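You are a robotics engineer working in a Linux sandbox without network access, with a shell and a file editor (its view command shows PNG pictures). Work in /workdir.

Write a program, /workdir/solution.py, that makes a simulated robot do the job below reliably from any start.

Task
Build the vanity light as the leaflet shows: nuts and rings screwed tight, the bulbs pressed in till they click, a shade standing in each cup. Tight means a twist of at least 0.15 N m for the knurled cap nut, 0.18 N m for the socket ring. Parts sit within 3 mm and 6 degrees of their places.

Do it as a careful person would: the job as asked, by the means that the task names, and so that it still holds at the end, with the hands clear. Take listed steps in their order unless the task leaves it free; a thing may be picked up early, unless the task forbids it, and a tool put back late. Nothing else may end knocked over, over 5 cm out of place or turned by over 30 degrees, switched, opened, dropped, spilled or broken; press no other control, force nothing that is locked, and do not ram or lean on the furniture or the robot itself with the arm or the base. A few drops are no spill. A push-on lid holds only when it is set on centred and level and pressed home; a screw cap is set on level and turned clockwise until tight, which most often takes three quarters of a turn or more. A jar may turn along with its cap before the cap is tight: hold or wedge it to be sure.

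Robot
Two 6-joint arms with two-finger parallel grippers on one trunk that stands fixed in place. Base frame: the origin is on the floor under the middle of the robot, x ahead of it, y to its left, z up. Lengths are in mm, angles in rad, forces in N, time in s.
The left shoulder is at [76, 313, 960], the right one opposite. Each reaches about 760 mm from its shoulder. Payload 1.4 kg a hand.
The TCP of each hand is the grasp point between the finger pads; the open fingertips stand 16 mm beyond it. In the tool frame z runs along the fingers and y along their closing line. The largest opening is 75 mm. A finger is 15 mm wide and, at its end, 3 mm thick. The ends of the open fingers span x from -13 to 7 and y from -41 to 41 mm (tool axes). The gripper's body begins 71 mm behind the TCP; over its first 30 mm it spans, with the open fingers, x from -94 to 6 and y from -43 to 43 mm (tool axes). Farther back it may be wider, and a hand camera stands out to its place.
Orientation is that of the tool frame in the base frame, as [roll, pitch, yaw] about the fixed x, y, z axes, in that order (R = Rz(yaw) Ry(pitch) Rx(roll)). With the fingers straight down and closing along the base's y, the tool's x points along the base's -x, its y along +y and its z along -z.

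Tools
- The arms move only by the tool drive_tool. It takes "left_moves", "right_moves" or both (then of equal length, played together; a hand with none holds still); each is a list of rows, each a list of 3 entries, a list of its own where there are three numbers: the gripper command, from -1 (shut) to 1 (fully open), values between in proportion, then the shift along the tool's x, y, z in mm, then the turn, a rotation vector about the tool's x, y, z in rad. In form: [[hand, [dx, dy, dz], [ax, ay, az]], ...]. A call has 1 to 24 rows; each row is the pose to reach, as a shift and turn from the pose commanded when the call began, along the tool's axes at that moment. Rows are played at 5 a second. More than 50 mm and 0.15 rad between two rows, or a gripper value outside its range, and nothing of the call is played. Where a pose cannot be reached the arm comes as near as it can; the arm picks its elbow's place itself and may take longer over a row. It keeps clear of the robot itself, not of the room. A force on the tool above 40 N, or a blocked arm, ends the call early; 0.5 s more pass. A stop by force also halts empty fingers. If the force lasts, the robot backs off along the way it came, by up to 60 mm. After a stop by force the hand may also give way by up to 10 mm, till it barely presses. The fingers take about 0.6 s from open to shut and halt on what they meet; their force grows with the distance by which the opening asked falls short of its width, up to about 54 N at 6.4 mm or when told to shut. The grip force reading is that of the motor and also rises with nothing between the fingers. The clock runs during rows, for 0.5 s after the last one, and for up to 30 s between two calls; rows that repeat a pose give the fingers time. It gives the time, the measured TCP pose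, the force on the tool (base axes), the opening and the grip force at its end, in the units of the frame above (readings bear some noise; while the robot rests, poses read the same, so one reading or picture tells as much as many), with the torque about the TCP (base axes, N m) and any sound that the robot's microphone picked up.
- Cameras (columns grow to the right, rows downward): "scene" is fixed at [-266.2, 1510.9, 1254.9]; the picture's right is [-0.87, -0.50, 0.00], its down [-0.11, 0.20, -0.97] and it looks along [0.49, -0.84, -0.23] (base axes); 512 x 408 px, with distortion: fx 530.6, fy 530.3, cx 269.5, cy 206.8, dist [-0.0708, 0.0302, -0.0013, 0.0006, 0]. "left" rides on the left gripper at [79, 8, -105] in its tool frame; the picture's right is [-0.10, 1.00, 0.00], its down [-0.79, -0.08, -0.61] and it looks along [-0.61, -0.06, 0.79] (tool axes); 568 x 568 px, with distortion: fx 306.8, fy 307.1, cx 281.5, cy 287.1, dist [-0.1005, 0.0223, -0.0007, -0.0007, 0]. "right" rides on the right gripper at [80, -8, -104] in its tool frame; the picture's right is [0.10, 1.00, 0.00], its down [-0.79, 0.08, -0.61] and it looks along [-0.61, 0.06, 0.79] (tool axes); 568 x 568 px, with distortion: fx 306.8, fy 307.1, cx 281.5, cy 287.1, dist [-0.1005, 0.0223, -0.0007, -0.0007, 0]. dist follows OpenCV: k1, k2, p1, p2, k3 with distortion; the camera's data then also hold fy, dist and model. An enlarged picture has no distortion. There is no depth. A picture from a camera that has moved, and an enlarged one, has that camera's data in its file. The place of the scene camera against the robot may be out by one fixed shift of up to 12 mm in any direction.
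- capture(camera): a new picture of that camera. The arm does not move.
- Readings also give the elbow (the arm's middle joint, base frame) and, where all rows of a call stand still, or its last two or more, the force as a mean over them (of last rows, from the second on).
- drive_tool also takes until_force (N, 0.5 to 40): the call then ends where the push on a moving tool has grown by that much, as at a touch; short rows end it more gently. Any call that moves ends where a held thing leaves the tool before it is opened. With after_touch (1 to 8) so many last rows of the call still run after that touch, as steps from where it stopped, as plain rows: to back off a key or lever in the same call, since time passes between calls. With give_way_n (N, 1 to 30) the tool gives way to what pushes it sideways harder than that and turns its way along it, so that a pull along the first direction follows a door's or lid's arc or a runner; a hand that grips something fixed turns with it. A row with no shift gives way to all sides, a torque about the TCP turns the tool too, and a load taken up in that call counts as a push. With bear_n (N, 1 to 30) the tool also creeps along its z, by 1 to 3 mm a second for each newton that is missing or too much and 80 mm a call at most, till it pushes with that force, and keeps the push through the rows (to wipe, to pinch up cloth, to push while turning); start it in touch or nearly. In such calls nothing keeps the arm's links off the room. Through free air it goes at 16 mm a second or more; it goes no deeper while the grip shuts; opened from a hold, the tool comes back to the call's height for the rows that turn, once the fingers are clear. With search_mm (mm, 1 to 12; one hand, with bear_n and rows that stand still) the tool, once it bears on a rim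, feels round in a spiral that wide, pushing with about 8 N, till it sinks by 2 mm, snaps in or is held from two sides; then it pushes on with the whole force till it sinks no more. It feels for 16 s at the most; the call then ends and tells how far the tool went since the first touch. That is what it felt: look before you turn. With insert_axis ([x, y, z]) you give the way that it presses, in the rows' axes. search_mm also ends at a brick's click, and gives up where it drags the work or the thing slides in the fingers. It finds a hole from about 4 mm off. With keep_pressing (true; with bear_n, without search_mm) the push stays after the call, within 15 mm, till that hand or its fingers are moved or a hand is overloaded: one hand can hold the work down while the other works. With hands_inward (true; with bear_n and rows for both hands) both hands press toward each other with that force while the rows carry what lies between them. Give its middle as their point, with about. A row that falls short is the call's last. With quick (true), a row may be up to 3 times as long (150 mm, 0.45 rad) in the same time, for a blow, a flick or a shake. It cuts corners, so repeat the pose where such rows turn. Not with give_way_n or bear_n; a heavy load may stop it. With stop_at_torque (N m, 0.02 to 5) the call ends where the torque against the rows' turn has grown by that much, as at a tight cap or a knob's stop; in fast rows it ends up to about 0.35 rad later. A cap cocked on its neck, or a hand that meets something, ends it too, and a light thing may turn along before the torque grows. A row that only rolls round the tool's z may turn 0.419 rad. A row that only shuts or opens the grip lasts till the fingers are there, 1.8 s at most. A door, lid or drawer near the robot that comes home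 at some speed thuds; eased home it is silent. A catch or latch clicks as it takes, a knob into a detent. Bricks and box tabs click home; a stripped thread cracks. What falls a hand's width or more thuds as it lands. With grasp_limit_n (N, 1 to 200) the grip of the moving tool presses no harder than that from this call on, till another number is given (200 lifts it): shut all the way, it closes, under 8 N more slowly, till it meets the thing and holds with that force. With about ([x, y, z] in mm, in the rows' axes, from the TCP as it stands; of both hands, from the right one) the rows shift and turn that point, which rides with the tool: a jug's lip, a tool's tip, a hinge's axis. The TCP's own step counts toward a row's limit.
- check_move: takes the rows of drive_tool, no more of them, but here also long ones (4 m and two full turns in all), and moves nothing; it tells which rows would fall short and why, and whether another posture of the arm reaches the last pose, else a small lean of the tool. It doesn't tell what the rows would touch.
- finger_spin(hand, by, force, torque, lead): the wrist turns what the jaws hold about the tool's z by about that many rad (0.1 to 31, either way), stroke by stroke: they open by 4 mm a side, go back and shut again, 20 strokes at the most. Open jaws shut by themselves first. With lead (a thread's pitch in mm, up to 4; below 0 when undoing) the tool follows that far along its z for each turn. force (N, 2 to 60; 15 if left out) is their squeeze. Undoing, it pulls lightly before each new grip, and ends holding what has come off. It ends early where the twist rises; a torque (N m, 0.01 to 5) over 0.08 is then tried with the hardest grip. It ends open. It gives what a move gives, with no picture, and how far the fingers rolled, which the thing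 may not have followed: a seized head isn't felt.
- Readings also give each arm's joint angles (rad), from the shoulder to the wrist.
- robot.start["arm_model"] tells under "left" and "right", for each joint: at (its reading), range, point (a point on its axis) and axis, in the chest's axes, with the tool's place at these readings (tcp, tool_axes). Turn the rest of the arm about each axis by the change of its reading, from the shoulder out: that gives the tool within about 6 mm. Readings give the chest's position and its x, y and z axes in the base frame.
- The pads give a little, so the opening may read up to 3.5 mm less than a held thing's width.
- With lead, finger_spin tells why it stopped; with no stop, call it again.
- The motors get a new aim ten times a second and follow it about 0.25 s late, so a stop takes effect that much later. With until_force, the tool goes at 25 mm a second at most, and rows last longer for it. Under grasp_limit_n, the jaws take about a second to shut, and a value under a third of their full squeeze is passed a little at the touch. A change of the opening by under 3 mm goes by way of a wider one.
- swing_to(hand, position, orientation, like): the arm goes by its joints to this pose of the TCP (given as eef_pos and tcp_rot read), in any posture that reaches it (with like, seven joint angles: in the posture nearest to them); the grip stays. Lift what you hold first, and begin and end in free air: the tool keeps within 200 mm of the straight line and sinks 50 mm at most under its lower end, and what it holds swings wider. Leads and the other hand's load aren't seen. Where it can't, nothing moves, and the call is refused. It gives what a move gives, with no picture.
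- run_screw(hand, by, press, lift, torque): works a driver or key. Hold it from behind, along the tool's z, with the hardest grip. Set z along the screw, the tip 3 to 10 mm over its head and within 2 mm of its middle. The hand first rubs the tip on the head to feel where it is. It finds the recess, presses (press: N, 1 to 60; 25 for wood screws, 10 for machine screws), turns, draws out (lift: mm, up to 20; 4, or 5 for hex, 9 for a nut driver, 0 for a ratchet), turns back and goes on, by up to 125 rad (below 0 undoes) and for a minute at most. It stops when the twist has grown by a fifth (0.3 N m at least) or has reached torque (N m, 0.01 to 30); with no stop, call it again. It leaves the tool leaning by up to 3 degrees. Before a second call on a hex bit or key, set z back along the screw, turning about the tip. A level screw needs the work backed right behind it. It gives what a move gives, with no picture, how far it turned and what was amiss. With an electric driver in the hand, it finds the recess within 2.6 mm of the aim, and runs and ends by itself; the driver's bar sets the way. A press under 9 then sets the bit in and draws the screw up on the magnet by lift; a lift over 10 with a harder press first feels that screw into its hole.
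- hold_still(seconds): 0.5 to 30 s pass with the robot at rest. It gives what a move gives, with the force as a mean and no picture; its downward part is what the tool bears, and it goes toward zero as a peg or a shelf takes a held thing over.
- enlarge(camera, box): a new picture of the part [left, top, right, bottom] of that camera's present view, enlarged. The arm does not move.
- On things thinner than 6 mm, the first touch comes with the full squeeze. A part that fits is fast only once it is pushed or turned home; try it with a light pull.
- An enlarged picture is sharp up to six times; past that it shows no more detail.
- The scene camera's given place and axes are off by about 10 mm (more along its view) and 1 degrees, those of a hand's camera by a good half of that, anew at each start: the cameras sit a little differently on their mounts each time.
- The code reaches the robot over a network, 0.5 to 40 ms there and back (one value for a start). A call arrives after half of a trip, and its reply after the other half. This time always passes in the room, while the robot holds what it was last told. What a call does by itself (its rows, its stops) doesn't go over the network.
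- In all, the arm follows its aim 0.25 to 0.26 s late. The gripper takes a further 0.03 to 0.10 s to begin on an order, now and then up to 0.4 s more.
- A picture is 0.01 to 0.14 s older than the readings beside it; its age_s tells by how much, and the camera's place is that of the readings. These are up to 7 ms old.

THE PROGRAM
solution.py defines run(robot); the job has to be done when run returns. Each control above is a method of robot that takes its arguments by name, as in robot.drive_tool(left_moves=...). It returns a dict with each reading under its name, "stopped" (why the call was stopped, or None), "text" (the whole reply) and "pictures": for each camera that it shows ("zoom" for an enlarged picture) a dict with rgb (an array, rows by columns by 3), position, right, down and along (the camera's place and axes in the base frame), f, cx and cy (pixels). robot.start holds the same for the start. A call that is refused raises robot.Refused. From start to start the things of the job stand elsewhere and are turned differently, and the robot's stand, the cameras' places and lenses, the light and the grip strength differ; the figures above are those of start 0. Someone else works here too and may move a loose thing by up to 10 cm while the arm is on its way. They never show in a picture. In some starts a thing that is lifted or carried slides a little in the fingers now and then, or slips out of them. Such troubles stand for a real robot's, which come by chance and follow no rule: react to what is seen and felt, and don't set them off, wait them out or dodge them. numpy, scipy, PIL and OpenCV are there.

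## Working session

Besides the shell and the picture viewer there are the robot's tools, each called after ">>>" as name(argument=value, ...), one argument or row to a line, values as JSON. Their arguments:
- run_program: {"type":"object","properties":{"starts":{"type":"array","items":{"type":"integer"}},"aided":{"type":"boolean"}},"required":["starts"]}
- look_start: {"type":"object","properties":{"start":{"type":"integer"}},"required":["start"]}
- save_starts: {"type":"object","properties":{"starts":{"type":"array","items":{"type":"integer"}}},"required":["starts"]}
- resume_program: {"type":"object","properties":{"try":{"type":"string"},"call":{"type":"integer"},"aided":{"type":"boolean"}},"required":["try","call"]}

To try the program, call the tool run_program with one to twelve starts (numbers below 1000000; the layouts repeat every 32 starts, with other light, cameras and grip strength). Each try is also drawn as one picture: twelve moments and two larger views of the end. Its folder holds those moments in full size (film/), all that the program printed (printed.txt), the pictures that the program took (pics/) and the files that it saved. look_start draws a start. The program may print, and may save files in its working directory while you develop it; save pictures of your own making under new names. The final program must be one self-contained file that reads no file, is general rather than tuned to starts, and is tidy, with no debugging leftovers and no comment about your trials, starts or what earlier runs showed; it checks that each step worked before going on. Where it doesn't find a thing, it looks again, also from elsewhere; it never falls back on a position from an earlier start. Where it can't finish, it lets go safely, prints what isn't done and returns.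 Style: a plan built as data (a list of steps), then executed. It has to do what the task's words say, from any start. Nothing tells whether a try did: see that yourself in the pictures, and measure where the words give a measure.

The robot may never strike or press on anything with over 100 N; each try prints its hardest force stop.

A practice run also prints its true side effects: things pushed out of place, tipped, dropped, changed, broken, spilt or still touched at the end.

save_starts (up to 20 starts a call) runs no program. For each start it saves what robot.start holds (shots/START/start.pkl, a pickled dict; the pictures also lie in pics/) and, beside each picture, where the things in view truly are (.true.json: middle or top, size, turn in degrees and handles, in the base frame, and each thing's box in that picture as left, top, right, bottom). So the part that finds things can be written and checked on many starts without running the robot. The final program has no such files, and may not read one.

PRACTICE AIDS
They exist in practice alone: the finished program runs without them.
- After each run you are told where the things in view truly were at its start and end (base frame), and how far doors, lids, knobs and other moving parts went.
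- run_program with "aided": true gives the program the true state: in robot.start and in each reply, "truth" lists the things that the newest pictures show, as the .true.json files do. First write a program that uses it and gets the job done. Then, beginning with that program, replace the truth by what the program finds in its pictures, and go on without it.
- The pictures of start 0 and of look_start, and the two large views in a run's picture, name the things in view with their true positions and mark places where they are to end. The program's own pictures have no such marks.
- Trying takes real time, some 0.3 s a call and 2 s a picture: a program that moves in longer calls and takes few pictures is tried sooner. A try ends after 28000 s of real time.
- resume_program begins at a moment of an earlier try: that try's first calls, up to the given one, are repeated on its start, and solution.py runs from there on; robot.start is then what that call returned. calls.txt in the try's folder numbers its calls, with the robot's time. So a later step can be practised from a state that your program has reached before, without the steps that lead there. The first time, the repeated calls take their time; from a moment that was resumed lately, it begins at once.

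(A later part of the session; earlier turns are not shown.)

View /workdir/view/m.png

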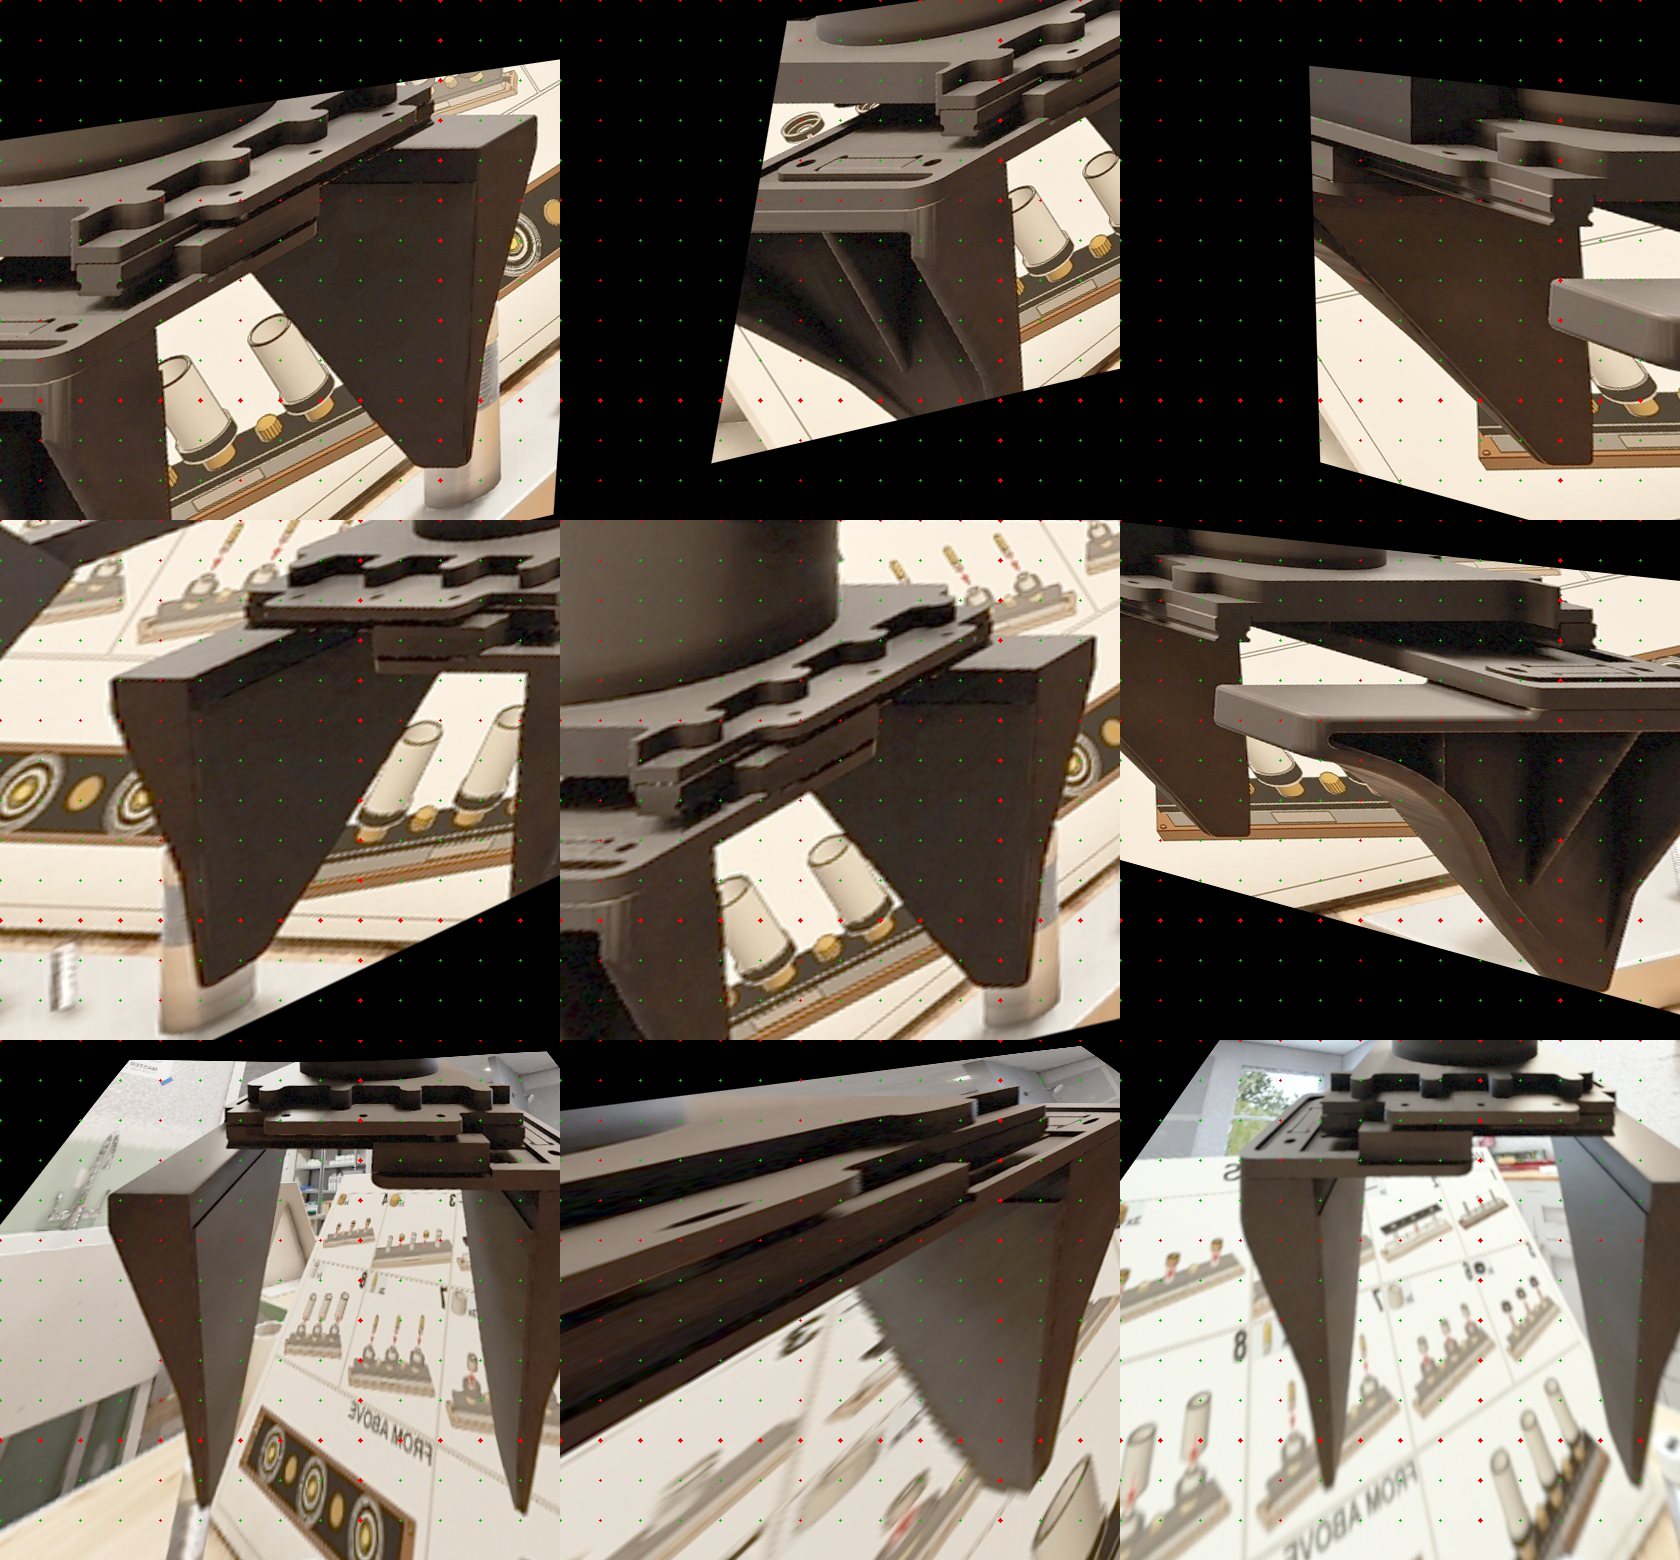

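View /workdir/view/m2.png

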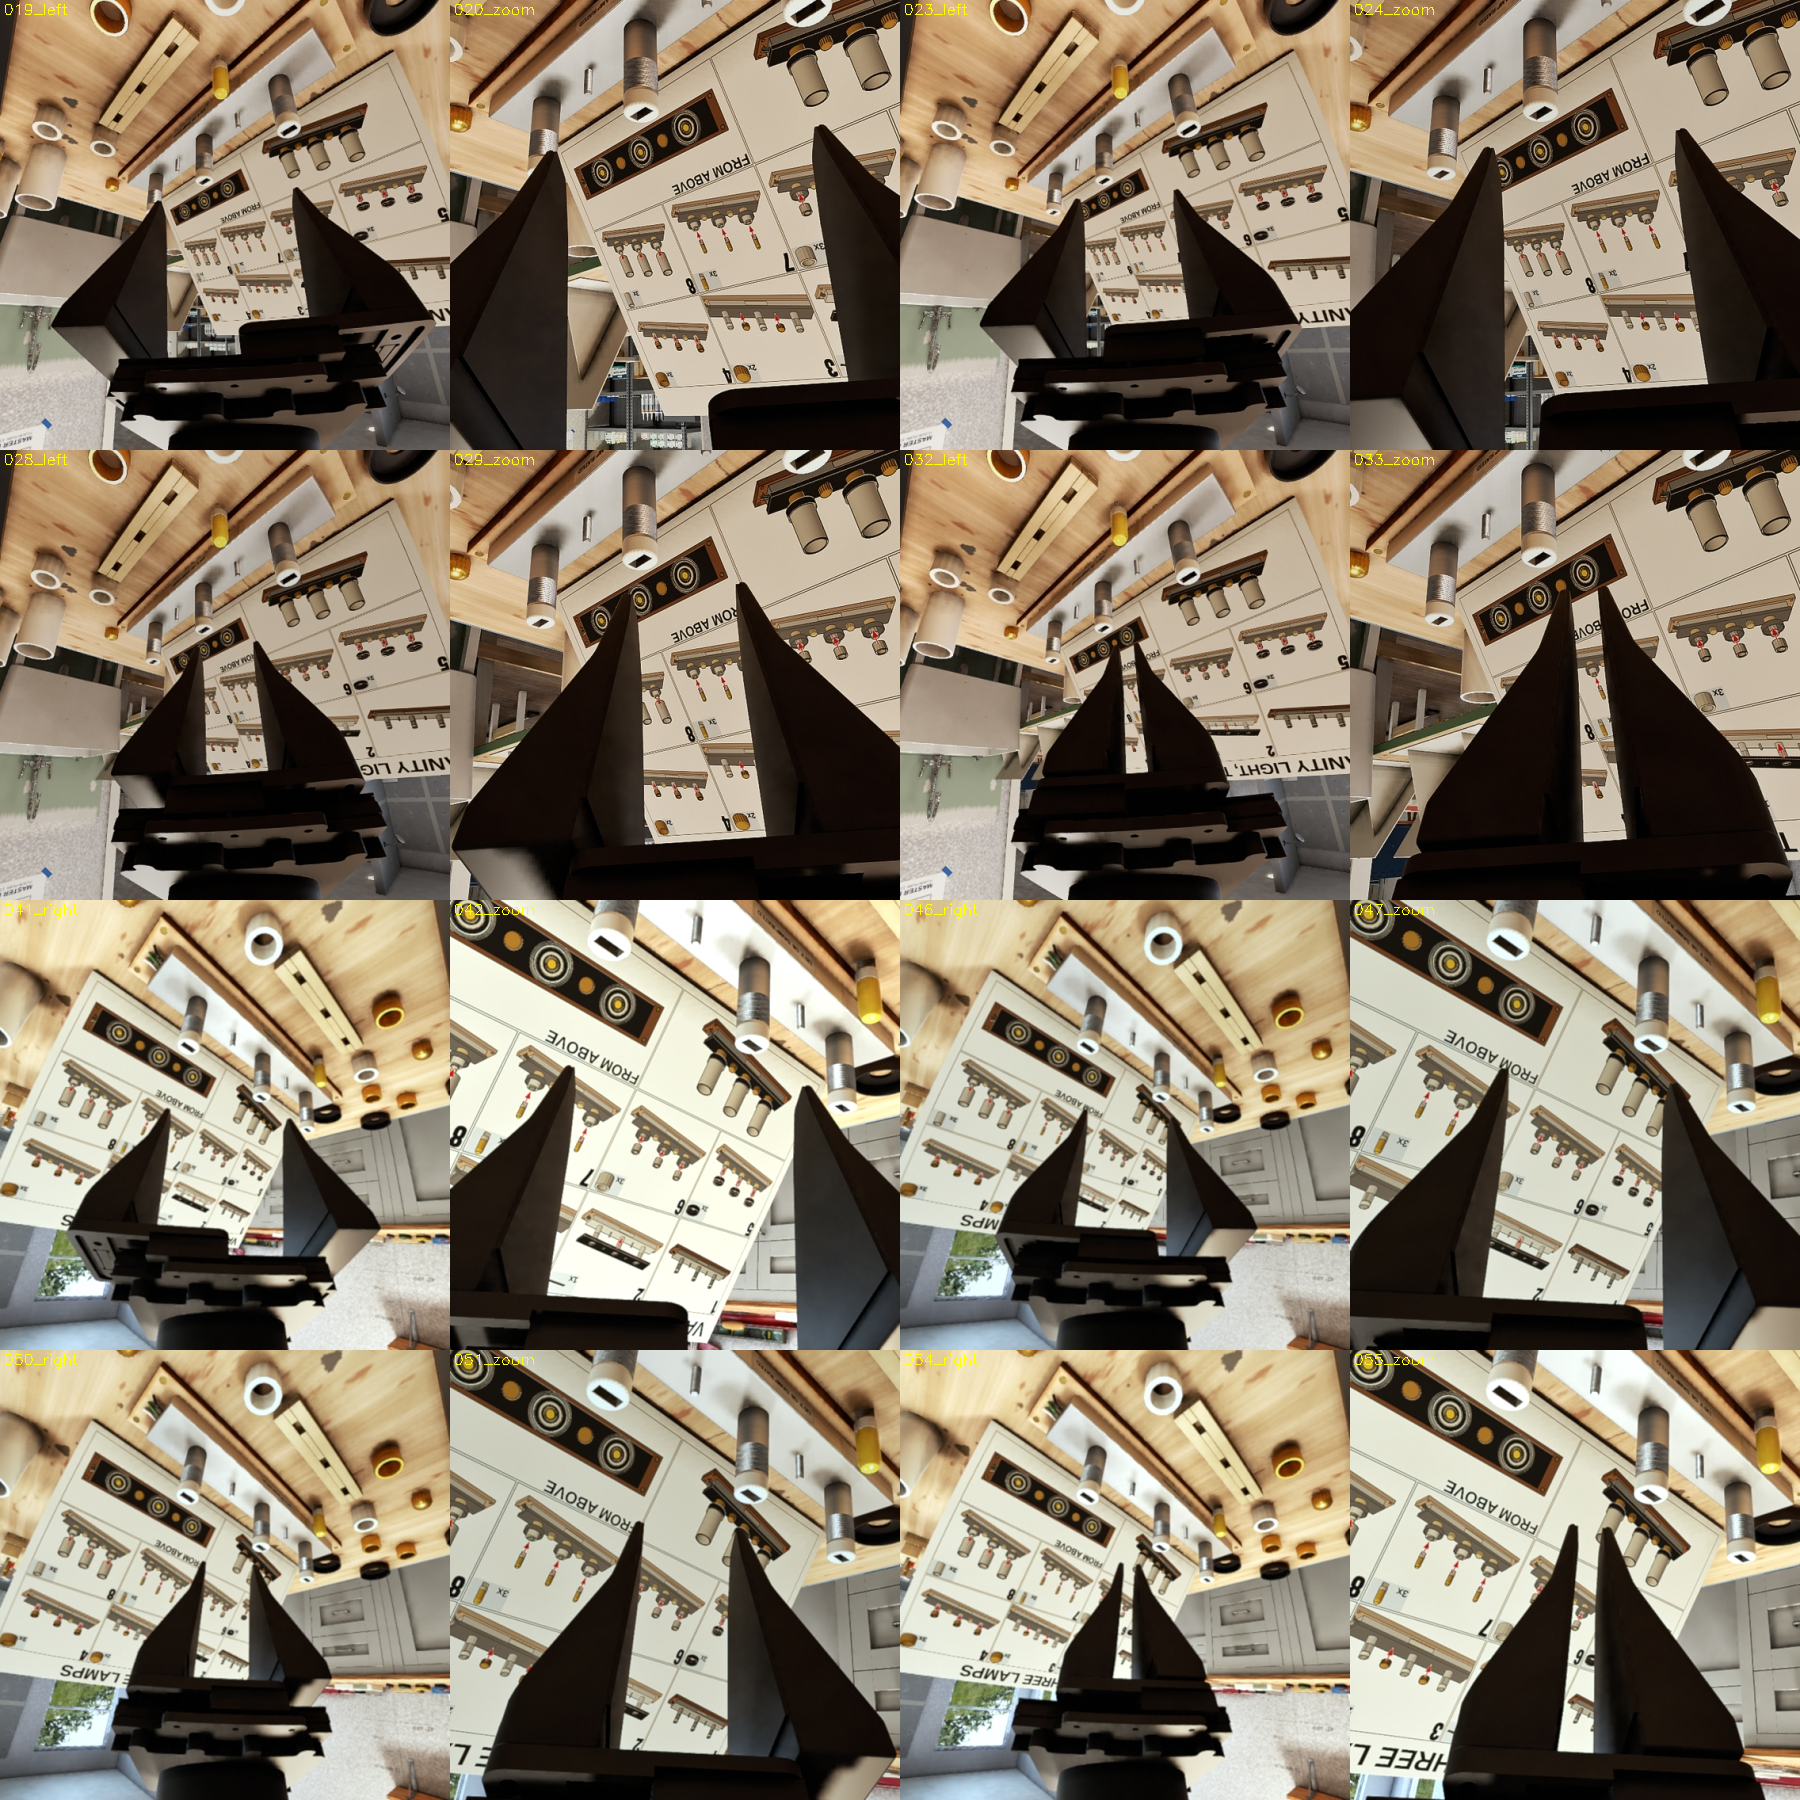

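```bash
cd /workdir; ls; ls dev runs; cat dev/kin.py; cat dev/vis0.py
```

```text
dev
pics
runs
shots
solution.py
start0
view
dev:
c1.pkl
c1.py
c2.py
c3.py
c3_14.pkl
c3_2.pkl
c3_9.pkl
c4.py
f1.py
f2.py
g1.pkl
g1.py
g2.py
g3.pkl
g3.py
gfit.py
kin.py
kin0.py
mont.py
t1.py
t2.py
t3.py
t4.py
tile.py
vis0.py

runs:
002_start1
003_start9
004_start9
005_start9
006_start14
006_start15
006_start2
006_start8
007_start14
007_start2
007_start9
008_start2
import numpy as np
from scipy.spatial.transform import Rotation as Rot
def rv(v): return Rot.from_rotvec(v).as_matrix()
def rvec(R): return Rot.from_matrix(R).as_rotvec()
def pose(R,p):
    T=np.eye(4);T[:3,:3]=R;T[:3,3]=p;return T
def inv(T): return pose(T[:3,:3].T,-T[:3,:3].T@T[:3,3])
def tool_R(az,tilt):
    return rv([0,0,az])@rv([0,-tilt,0])@np.diag([-1.,1,-1])
def read_pose(r,h):
    return pose(Rot.from_euler('xyz',r[h+'_tcp_rot']).as_matrix(),r[h+'_eef_pos'])
J=[0,1,3,4,5,6]
# canonical joints: yaw about +z, three pitches about +y, wrist swing about +x, roll about +z
HOME=np.array([0,0,np.pi/2,np.pi/2,np.pi/2,0])
PT=np.array([[60,0,919],[80,0,960],[80,0,1224],[325,0,1284],[325,0,1210],[325,0,1210.]])
AX=np.array([[0,0,1],[0,1,0],[0,1,0],[0,1,0],[1,0,0],[0,0,1.]])
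TH=pose(np.diag([-1.,1,-1]),[281,0,1043.7])
SG={'left':np.array([-1,1,1,1,1,1.]),'right':np.array([1,1,1,1,-1,-1.])}
Y0={'left':300.,'right':-300.}
def canon(r,h): return (np.array(r[h+'_joint angles'])[J]-HOME)*SG[h]
def fk(h,q,full=False):
    T=pose(np.eye(3),[0,Y0[h],0]);P=[];A=[]
    for i in range(6):
        P.append(T[:3,:3]@PT[i]+T[:3,3]);A.append(T[:3,:3]@AX[i])
        R=rv(AX[i]*q[i]);T=T@pose(R,PT[i]-R@PT[i])
    T=T@TH
    return (T,np.array(P),np.array(A)) if full else T
def jac(h,q):
    T,P,A=fk(h,q,True)
    return np.vstack([np.cross(A,T[:3,3]-P).T,A.T])
def ik(h,T):
    R=T[:3,:3];W=T[:3,3]-R@[44,0,166.3]-[60,Y0[h],960]
    q1=np.arctan2(W[1],W[0]);M=rv([0,0,-q1])@R@TH[:3,:3]
    # M = Ry(p) Rx(q5) Rz(q6)
    q5=-np.arcsin(M[1,2]);p=np.arctan2(M[0,2],M[2,2]);q6=np.arctan2(M[1,0],M[1,1])
    x=np.hypot(W[0],W[1])-20+74*np.sin(p);z=W[2]+74*np.cos(p)
    a,b=264.,np.hypot(245,60);c=(x*x+z*z-a*a-b*b)/(2*a*b)
    if abs(c)>1: return None
    e=np.arccos(c);q2=np.arctan2(x,z)-np.arctan2(b*np.sin(e),a+b*np.cos(e))
    q3=e-np.arctan2(245,60)
    return np.array([q1,q2,q3,p-q2-q3,q5,q6])
import numpy as np, cv2
from kin import *
class View:
    def __init__(s,p):
        s.rgb=p['rgb'];s.f=np.array([p['f'],p.get('fy',p['f'])]);s.c=np.array([p['cx'],p['cy']])
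        s.dist=np.array(p.get('dist',np.zeros(5)),float)
        s.T=pose(Rot.from_matrix(np.c_[p['right'],p['down'],p['along']]).as_matrix(),p['position'])
        s.img=cv2.GaussianBlur(s.rgb.astype(np.float32),(0,0),0.8)
    def project(s,X):
        xy=X[...,:2]/np.maximum(X[...,2:],1);x,y=xy[...,0],xy[...,1];r2=np.minimum(x*x+y*y,3);k1,k2,p1,p2,_=s.dist
        g=1+r2*(k1+k2*r2)
        return np.stack([x*g+2*p1*x*y+p2*(r2+2*x*x),y*g+p1*(r2+2*y*y)+2*p2*x*y],-1)*s.f+s.c
    def ray(s,u):
        K=np.array([[s.f[0],0,s.c[0]],[0,s.f[1],s.c[1]],[0,0,1]])
        xy=cv2.undistortPointsIter(np.array(u,float).reshape(-1,1,2),K,s.dist,None,None,(3,30,1e-9))[:,0]
        return np.c_[xy,np.ones(len(xy))]
def ap(T,X): return X@T[:3,:3].T+T[:3,3]
def twist(v): return pose(rv(v[3:]),v[:3])
class Shape:
    """tubes (x,y,ri,ro,z0,z1), boxes (lo,hi), circles (x,y,z,r), walls (x,y,r,z,nr,nz), lines"""
    def __init__(s): s.tubes=[];s.boxes=[];s.P=[];s.D=[];s.walls=[];s.tag=[];s.wtag=[]
    def circle(s,r,z,x=0,y=0,n=32,tag=''):
        a=(np.arange(n)+.5)*2*np.pi/n
        s.P.append(np.c_[x+r*np.cos(a),y+r*np.sin(a),np.full(n,z)]);s.D.append(np.c_[-np.sin(a),np.cos(a),0*a]);s.tag+=[tag]*n
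    def line(s,a,b,n,tag=''):
        a,b=np.array(a,float),np.array(b,float);t=(np.arange(n)+.5)/n
        s.P.append(a+t[:,None]*(b-a));s.D.append(np.tile((b-a)/np.linalg.norm(b-a),(n,1)));s.tag+=[tag]*n
    def wall(s,r,z0,z1,x=0,y=0,n=6,tag=''):
        for z in z0+(z1-z0)*(np.arange(n)+.5)/n: s.walls.append((x,y,r,z,1,0));s.wtag.append(tag)
    def dome(s,r,z0,h,n=8,tag=''):
        for a in (np.arange(n)+.5)/n*1.45:
            s.walls.append((0,0,r*np.cos(a),z0+h*np.sin(a),h*np.cos(a),r*np.sin(a)));s.wtag.append(tag)
    def box(s,lo,hi,ns,bottom=True,tag=''):
        s.boxes.append((np.array(lo,float),np.array(hi,float)));c=[lo,hi]
        for ax in range(3):
            for i in (0,1):
                for j in (0,1):
                    a=np.zeros(3);u,v=[k for k in range(3) if k!=ax];a[u]=c[i][u];a[v]=c[j][v];b=a.copy();a[ax]=lo[ax];b[ax]=hi[ax]
                    if ax<2 and j==0 and not bottom: continue
                    s.line(a,b,ns[ax],tag+'%d%d%d'%(ax,i,j))
    def edges(s,C):
        P=list(s.P);D=list(s.D);ok=[np.ones(len(s.tag),bool)]
        if s.walls:
            x,y,r,z,nr,nz=np.array(s.walls,float).T;rho=np.hypot(C[0]-x,C[1]-y);ph=np.arctan2(C[1]-y,C[0]-x)
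            c=(r-nz*(C[2]-z)/nr)/rho
            for sg in (1,-1):
                a=ph+sg*np.arccos(np.clip(c,-1,1));X=np.c_[x+r*np.cos(a),y+r*np.sin(a),z];N=np.c_[nr*np.cos(a),nr*np.sin(a),nz]
                d=np.cross(N,X-C);P.append(X);D.append(d/np.linalg.norm(d,axis=1)[:,None]);ok.append(np.abs(c)<1)
        return np.vstack(P),np.vstack(D),np.concatenate(ok)
    def tags(s): return np.array(s.tag+s.wtag*2)
    def hides(s,X,C,m=0.35):
        d=C-X;hid=np.zeros(len(X),bool);d=np.where(np.abs(d)<1e-9,1e-9,d)
        for lo,hi in s.boxes:
            t0=(lo+m-X)/d;t1=(hi-m-X)/d
            a=np.maximum(np.minimum(t0,t1).max(1),0);b=np.minimum(np.maximum(t0,t1).min(1),1);hid|=a<b
        for x,y,ri,ro,z0,z1 in s.tubes:
            t0=(z0+m-X[:,2])/d[:,2];t1=(z1-m-X[:,2])/d[:,2];a=np.maximum(np.minimum(t0,t1),0);b=np.minimum(np.maximum(t0,t1),1)
            p=X[:,:2]-[x,y];e=d[:,:2];tc=np.clip(-(p*e).sum(1)/(e*e).sum(1),a,b)
            R=lambda t:np.linalg.norm(p+t[:,None]*e,axis=1)
            hid|=(a<b)&(R(tc)<ro-m)&(np.maximum(R(a),R(b))>ri+m)
        return hid
DIM=dict(sl_ro=15,sl_ri=11.5,sl_h=20,cu_ro=29,cu_ri=27,cu_h=16,cu_f=3,cu_rh=11,ri_ro=16.3,ri_ri=10.5,ri_h=26,nu_r=11.4,nu_z=12,nu_d=7,
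 sh_ro=24.5,sh_ri=21,sh_h=85,bu_a=6.8,bu_b=3,bu_z1=11,bu_rc=8,bu_z2=20,bu_r=7.5,bu_z3=46,bu_d=7,
 ba_l=165,ba_w=28,ba_h=9,ba_r=11,ba_rs=4,pitch=100,bo_l=175,bo_w=33,bo_h=12,pa_l=155,pa_w=23,pa_h=28,so_r=10,so_h=88,ca_r=10,ca_z=78,st_r=2.5,st_h=49,slot_l=7,slot_w=3.3,
 ra_l=80,ra_w=15,ra_h=13,ra_p=50,ra_a=7,ra_b=3.3)
def make(n,d):
    s=Shape()
    def tube(ri,ro,h,n=32):
        s.tubes.append((0,0,ri,ro,0,h));s.circle(ro,h,n=n,tag='top');s.circle(ri,h,n=n,tag='in');s.circle(ro,0,n=n,tag='foot');s.wall(ro,0,h,n=10,tag='wall')
    if n=='sleeve': tube(d['sl_ri'],d['sl_ro'],d['sl_h'])
    if n=='ring': tube(d['ri_ri'],d['ri_ro'],d['ri_h'])
    if n=='shade': tube(d['sh_ri'],d['sh_ro'],d['sh_h'])
    if n=='cup':
        tube(d['cu_ri'],d['cu_ro'],d['cu_h']);s.tubes.append((0,0,d['cu_rh'],d['cu_ro'],0,d['cu_f']));s.circle(d['cu_rh'],d['cu_f'],tag='hole');s.circle(d['cu_rh'],0,tag='holeb')
    if n=='nut':
        s.tubes.append((0,0,-1,d['nu_r'],0,d['nu_z']));s.circle(d['nu_r'],0,tag='foot');s.wall(d['nu_r'],0,d['nu_z'],tag='wall');s.dome(d['nu_r'],d['nu_z'],d['nu_d'],n=14,tag='dome')
    if n=='bulb':
        s.box([-d['bu_a'],-d['bu_b'],0],[d['bu_a'],d['bu_b'],d['bu_z1']],(4,2,5),tag='t')
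        s.tubes+=[(0,0,-1,d['bu_rc'],d['bu_z1'],d['bu_z2']),(0,0,-1,d['bu_r'],d['bu_z2'],d['bu_z3'])]
        s.circle(d['bu_rc'],d['bu_z1'],n=20,tag='c0');s.circle(d['bu_r'],d['bu_z2'],n=20,tag='c1');s.wall(d['bu_rc'],d['bu_z1'],d['bu_z2'],n=4,tag='wc');s.wall(d['bu_r'],d['bu_z2'],d['bu_z3'],n=10,tag='wall');s.dome(d['bu_r'],d['bu_z3'],d['bu_d'],tag='dome')
    if n=='bar':
        s.box([-d['ba_l'],-d['ba_w'],0],[d['ba_l'],d['ba_w'],d['ba_h']],(50,12,2),tag='b')
        for k in (-1,0,1): s.circle(d['ba_r'],d['ba_h'],x=k*d['pitch'],tag='hole')
        for k in (-.5,.5): s.circle(d['ba_rs'],d['ba_h'],x=k*d['pitch'],n=16,tag='small')
    if n=='rack':
        s.box([-d['ra_l'],-d['ra_w'],0],[d['ra_l'],d['ra_w'],d['ra_h']],(30,8,3),tag='b')
    if n=='base':
        s.box([-d['bo_l'],-d['bo_w'],0],[d['bo_l'],d['bo_w'],d['bo_h']],(50,12,3),tag='board')
        s.box([-d['pa_l'],-d['pa_w'],d['bo_h']],[d['pa_l'],d['pa_w'],d['pa_h']],(50,10,3),tag='pan')
        for k in (-1,0,1):
            x=k*d['pitch'];s.tubes.append((x,0,-1,d['so_r'],d['pa_h'],d['so_h']))
            s.wall(d['so_r'],d['pa_h'],d['ca_z']-22,x=x,n=8,tag='stem');s.wall(d['ca_r'],d['ca_z'],d['so_h'],x=x,n=4,tag='cap');s.circle(d['ca_r'],d['so_h'],x=x,tag='top');s.circle(d['so_r'],d['pa_h'],x=x,tag='root')
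            a,b,z=d['slot_l'],d['slot_w'],d['so_h']
            for g in (-1,1): s.line([x-a,g*b,z],[x+a,g*b,z],5,'slotl');s.line([x+g*a,-b,z],[x+g*a,b,z],2,'slots')
        for k in (-.5,.5):
            x=k*d['pitch'];s.tubes.append((x,0,-1,d['st_r'],d['pa_h'],d['st_h']));s.wall(d['st_r'],d['pa_h'],d['st_h'],x=x,tag='stud');s.circle(d['st_r']*.8,d['st_h'],x=x,n=8,tag='studtop')
    return s
NAMES={'cover bar':'bar','stem sleeve':'sleeve','shade cup':'cup','opal shade':'shade','knurled cap nut':'nut','socket ring':'ring','capsule bulb':'bulb'}
def visible(v,Tc,objs,i,shapes):
    n,T=objs[i];Tco=inv(Tc)@T;C=inv(Tco)[:3,3];P,D,ok=shapes[n].edges(C)
    u=v.project(ap(Tco,P));Z=ap(Tco,P)[:,2];ok&=(u>4).all(1)&(u<np.array(v.rgb.shape[1::-1])-5).all(1)&(Z>20)
    if not ok.any(): return ok,u,u
    W=ap(T,P)
    for m,To in objs: Ti=inv(To);ok&=~shapes[m].hides(ap(Ti,W),ap(Ti,Tc[:3,3]))
    t=v.project(ap(Tco,P+0.05*D))-u;t/=np.linalg.norm(t,axis=1)[:,None]+1e-12
    return ok,u,np.c_[-t[:,1],t[:,0]]
def search(v,u,n,L):
    o=np.arange(-L-1,L+1.01,.5,dtype=np.float32);t=np.c_[-n[:,1],n[:,0]]
    prof=sum(cv2.remap(v.img,*[np.float32(u[:,k,None]+a*t[:,k,None]+o*n[:,k,None]) for k in (0,1)],cv2.INTER_LINEAR,borderMode=cv2.BORDER_REPLICATE) for a in (-1,0,1))/3
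    g=np.linalg.norm(prof[:,2:]-prof[:,:-2],axis=2);o=o[2:-2];gm=g[:,1:-1]
    pk=(gm>=g[:,:-2])&(gm>g[:,2:]);sc=pk*gm/(gm+15)*np.exp(-.5*(o/(L*.6))**2);j=sc.argmax(1);i=np.arange(len(u))
    a,b,c=g[i,j],g[i,j+1],g[i,j+2];off=o[j]+.25*(a-c)/np.minimum(a-2*b+c,-1e-6)
    return off,np.where(sc[i,j]>0,b,0)
def draw(v,Tc,objs,shapes,k=1):
    im=cv2.resize(v.rgb,None,fx=k,fy=k,interpolation=cv2.INTER_CUBIC)
    for i in range(len(objs)):
        ok,u,n=visible(v,Tc,objs,i,shapes)
        for p in u[ok]: cv2.circle(im,tuple(np.int32(((p+.5)*k-.5)*16)),20,(0,255,0) if objs[i][0]!='base' else (0,120,255),-1,cv2.LINE_AA,4)
    return im
def truth_objs(tr):
    o=[]
    for t in tr:
        if t['tilt']>20: continue
        o.append([NAMES[t['name']],pose(rv([0,0,np.radians(t['yaw'])]),[*t['centre'][:2],740])])
    return o
```

```bash
cd /workdir; cat dev/gfit.py; cat dev/c4.py; cat dev/f1.py; cat dev/f2.py
```

```text
import pickle,sys
sys.path.insert(0,'dev')
from vis0 import *
from scipy.optimize import least_squares
np.set_printoptions(precision=2,suppress=True,linewidth=180)
D=pickle.load(open('dev/g3.pkl','rb'))[0];D['cu_ri']=26.3;D['cu_ro']=28.5
shapes={n:make(n,D) for n in list(NAMES.values())+['base','rack']}
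def field(v,sig):
    im=cv2.GaussianBlur(v.rgb.astype(np.float32),(0,0),sig);gx=cv2.Sobel(im,-1,1,0)/8*sig;gy=cv2.Sobel(im,-1,0,1)/8*sig
    a,b,c=(gx*gx).sum(2),(gx*gy).sum(2),(gy*gy).sum(2);return np.dstack([a-c,2*b])/(a+c+100)[...,None]
def handmask(pics):
    m=np.max([p['rgb'].max(2) for p in pics],0);m=np.percentile([p['rgb'].max(2) for p in pics],80,axis=0)<75
    m[:200]=0;m[430:]=1
    return cv2.dilate(m.astype(np.uint8),np.ones((9,9)))>0
def collect(v,Tc,objs,mask):
    X=[];Dd=[];U=[];N=[]
    for i,(nm,T) in enumerate(objs):
        ok,u,n=visible(v,Tc,objs,i,shapes)
        if mask is not None:
            ui=np.clip(np.int32(u),0,567);ok&=~mask[ui[:,1],ui[:,0]]
        if not ok.any(): continue
        P,d,_=shapes[nm].edges(ap(inv(T),Tc[:3,3]));X.append(ap(T,P[ok]));U.append(u[ok]);N.append(n[ok])
    return np.vstack(X),np.vstack(U),np.vstack(N)
def fitcam(v,Tc,objs,mask,coarse=True):
    if coarse:
        for sig,R,st in ((3,.12,.015),(1.5,.024,.006)):
            F=field(v,sig);X,u,n=collect(v,Tc,objs,mask);X=ap(inv(Tc),X[::2]);n=n[::2];w=np.c_[n[:,0]**2-n[:,1]**2,2*n[:,0]*n[:,1]]
            d=np.mgrid[-R:R+1e-9:st,-R:R+1e-9:st,-R:R+1e-9:2*st].reshape(3,-1).T
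            U=np.int32(np.round(v.project(X[None]@rv(d))));s=(F[np.clip(U[...,1],0,F.shape[0]-1),np.clip(U[...,0],0,F.shape[1]-1)]*w).sum(2).mean(1)
            Tc=Tc@pose(rv(d[s.argmax()]),[0,0,0])
    for L in (10,8,8,6,6,4,4,3,2,2):
        X,u,n=collect(v,Tc,objs,mask);off,g=search(v,u,n,L);u=u+off[:,None]*n;n=n*(g/(g+15))[:,None]
        r=least_squares(lambda x:((v.project(ap(inv(Tc@twist(x)),X))-u)*n).sum(1),np.zeros(6),loss='cauchy',f_scale=L/4,x_scale=[1,1,1,3e-3,3e-3,3e-3]);Tc=Tc@twist(r.x)
    return Tc,np.mean((np.abs(off)<1)&(g>8)),len(off),r.jac.T@r.jac
from gfit import *
def grav(h,q):
    T,P,A=fk(h,q,True);cs=[(P[1]+P[2])/2,(P[2]+P[3])/2,P[3]*.3+.7*P[4],T[:3,3]+T[:3,:3]@[-35,0,-110]];ms=[1.2,1.0,.4,1.0];own=[1,2,3,5]
    return np.array([sum(m*A[j]@np.cross(c-P[j],[0,0,-9.81]) for c,m,o in zip(cs,ms,own) if o>=j) for j in range(6)])/1000
def load(st,h):
    start,objs,out=pickle.load(open(f'dev/c3_{st}.pkl','rb'));out=[o for o in out if o[0]==h]
    Ms=[inv(read_pose(o[2],h))@o[3] for o in out];M0=pose(Rot.from_matrix([m[:3,:3] for m in Ms]).mean().as_matrix(),np.mean([m[:3,3] for m in Ms],0))
    qs=np.array([ik(h,o[3]@inv(M0)) for o in out]);dirs=np.sign(np.diff(np.vstack([canon(start,h),qs]),axis=0));G=np.array([grav(h,q) for q in qs])
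    return M0,qs,dirs,G,out
if __name__=='__main__':
  for st in (9,2,14):
    for h in ('left','right'):
        M0,qs,dirs,G,out=load(st,h);use=[i for i in range(31) if out[i][5]>.7];qm=qs[use].mean(0)
        for name in ('off','off sag back','off sag back base','off sag back gain','off sag back gain base quad'):
            def f(x):
                r=[]
                for i in use:
                    dq=x[:6]+x[12:18]*(G[i]-G[use].mean(0))*('sag' in name)+x[18:24]*dirs[i]*('back' in name)+x[30:36]*(qs[i]-qm)*('gain' in name)+x[36:42]*(qs[i]-qm)**2*('quad' in name)
                    B=pose(np.eye(3),[60,Y0[h],920]);B=B@twist(x[24:30]*('base' in name))@inv(B)
                    E=inv(B@fk(h,qs[i]+dq)@M0@twist(x[6:12]))@out[i][4];r.append(np.r_[E[:3,3],200*rvec(E[:3,:3])])
                return np.r_[np.ravel(r),x[:6]/.05,x[6:9]/4,x[9:12]/.01,x[12:18]/.02,x[18:24]/.01,x[24:27]/10,x[27:30]/.02,x[30:]/.05]
            r=least_squares(f,np.zeros(42));R=r.fun[:6*len(use)].reshape(-1,6);x=r.x;I=lambda v:np.round(v*1000).astype(int)
            print(st,h,'%-28s'%name,R.std(0),*( ['off',I(x[:6]),'cam',x[6:9].round(1),I(x[9:12]),'sag',I(x[12:18]),'back',I(x[18:24]),'base',x[24:27].round(1),I(x[27:30]),'gain',I(x[30:36]),I(x[36:])] if 'quad' in name else []))
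from c4 import *
def calib(st,h):
    M0,qs,dirs,G,out=load(st,h);use=[i for i in range(len(out)) if out[i][5]>.7];g0=G[use].mean(0)
    def tool(x,q):
        B=pose(np.eye(3),[60,Y0[h],920]);B=B@twist(x[18:24])@inv(B)
        return B@fk(h,q+x[:6]+x[12:18]*(grav(h,q)-g0))
    def f(x):
        r=[]
        for i in use: E=inv(tool(x,qs[i])@M0@twist(x[6:12]))@out[i][4];r.append(np.r_[E[:3,3],200*rvec(E[:3,:3])])
        return np.r_[np.ravel(r)/.4,x[:6]/.05,x[6:9]/8,x[9:12]/.01,x[12:18]/.01,x[18:21]/10,x[21:]/.02]
    x=least_squares(f,np.zeros(24)).x
    return (lambda r:tool(x,ik(h,read_pose(r,h)))),M0@twist(x[6:12])
if __name__=='__main__':
    start,log=pickle.load(open('runs/008_start2/log.pkl','rb'));Tc=pickle.load(open('dev/g3.pkl','rb'))[1][2][0]
    tool,M=calib(2,'left');ims=[]
    for tag,h,r,p in log:
        if tag[0]=='g': continue
        v=View(p);T=inv(Tc)@tool(r);im=cv2.resize(np.uint8(255*(v.rgb/255.)**.5),None,fx=1.5,fy=1.5,interpolation=cv2.INTER_CUBIC)
        big=v.f[0]<1500;step=20 if big else 10
        def P(a,b): return tuple(np.int32((v.project(ap(T,np.array([0,a,b] if tag=='x' else [a,0,b],float)))+.5)*1.5-.5))
        if tag in 'xy':
            for a in range(-120,121,step):
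                for b in range(-260,21,step): cv2.circle(im,P(a,b),3 if a==0 or b==0 else 1,(255,0,0) if a==0 or b==0 else (0,255,0),-1)
        ims.append(im)
    cv2.imwrite('view/m.png',np.vstack([np.hstack(ims[i:i+2]) for i in range(0,len(ims),2)])[...,::-1])
from f1 import *
start,log=pickle.load(open('runs/008_start2/log.pkl','rb'));Tc=pickle.load(open('dev/g3.pkl','rb'))[1][2][0]
tool,M=calib(2,'left');toolr,Mr=calib(2,'right');print(M,Mr)
def rect(v,T,kind,c,ar,br,k=4):
    a,b=np.meshgrid(np.arange(ar[0],ar[1],1/k),np.arange(br[0],br[1],1/k));X=np.dstack([a,0*a+c,b] if kind=='y' else [0*a+c,a,b])
    u=np.float32(v.project(ap(T,X)));im=cv2.remap(np.uint8(255*(v.rgb/255.)**.5),u[...,0],u[...,1],cv2.INTER_LINEAR)
    for i in range(ar[0],ar[1],10):
        for j in range(br[0],br[1],10): cv2.circle(im,((i-ar[0])*k,(j-br[0])*k),2 if i==0 or j==0 else 1,(255,0,0) if i%50==0 or j%50==0 else (0,200,0),-1)
    return im
L=[l for l in log if l[0] in 'de'];V=[(View(p),inv(Tc)@tool(r)) for _,_,r,p in L];print([inv(T)[:3,3] for v,T in V])
A=(-110,30);B=(-100,30)
row1=[rect(*V[0],'y',-37.5*s,A,B) for s in (1,-1)]+[rect(*V[2],'y',-37.5,A,B)]
row2=[rect(*V[1],'x',5,(-90,50),B),rect(*V[1],'y',-37.5,A,B),rect(*V[2],'y',37.5,A,B)]
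G=[l for l in log if l[0]=='g']
row3=[rect(View(G[0][3]),inv(M),'x',5,(-90,50),B),rect(View(G[0][3]),inv(M),'y',37.5,A,B),rect(View(G[4][3]),inv(Mr),'x',5,(-90,50),B)]
cv2.imwrite('view/m.png',np.vstack([np.hstack(r) for r in (row1,row2,row3)])[...,::-1])
```

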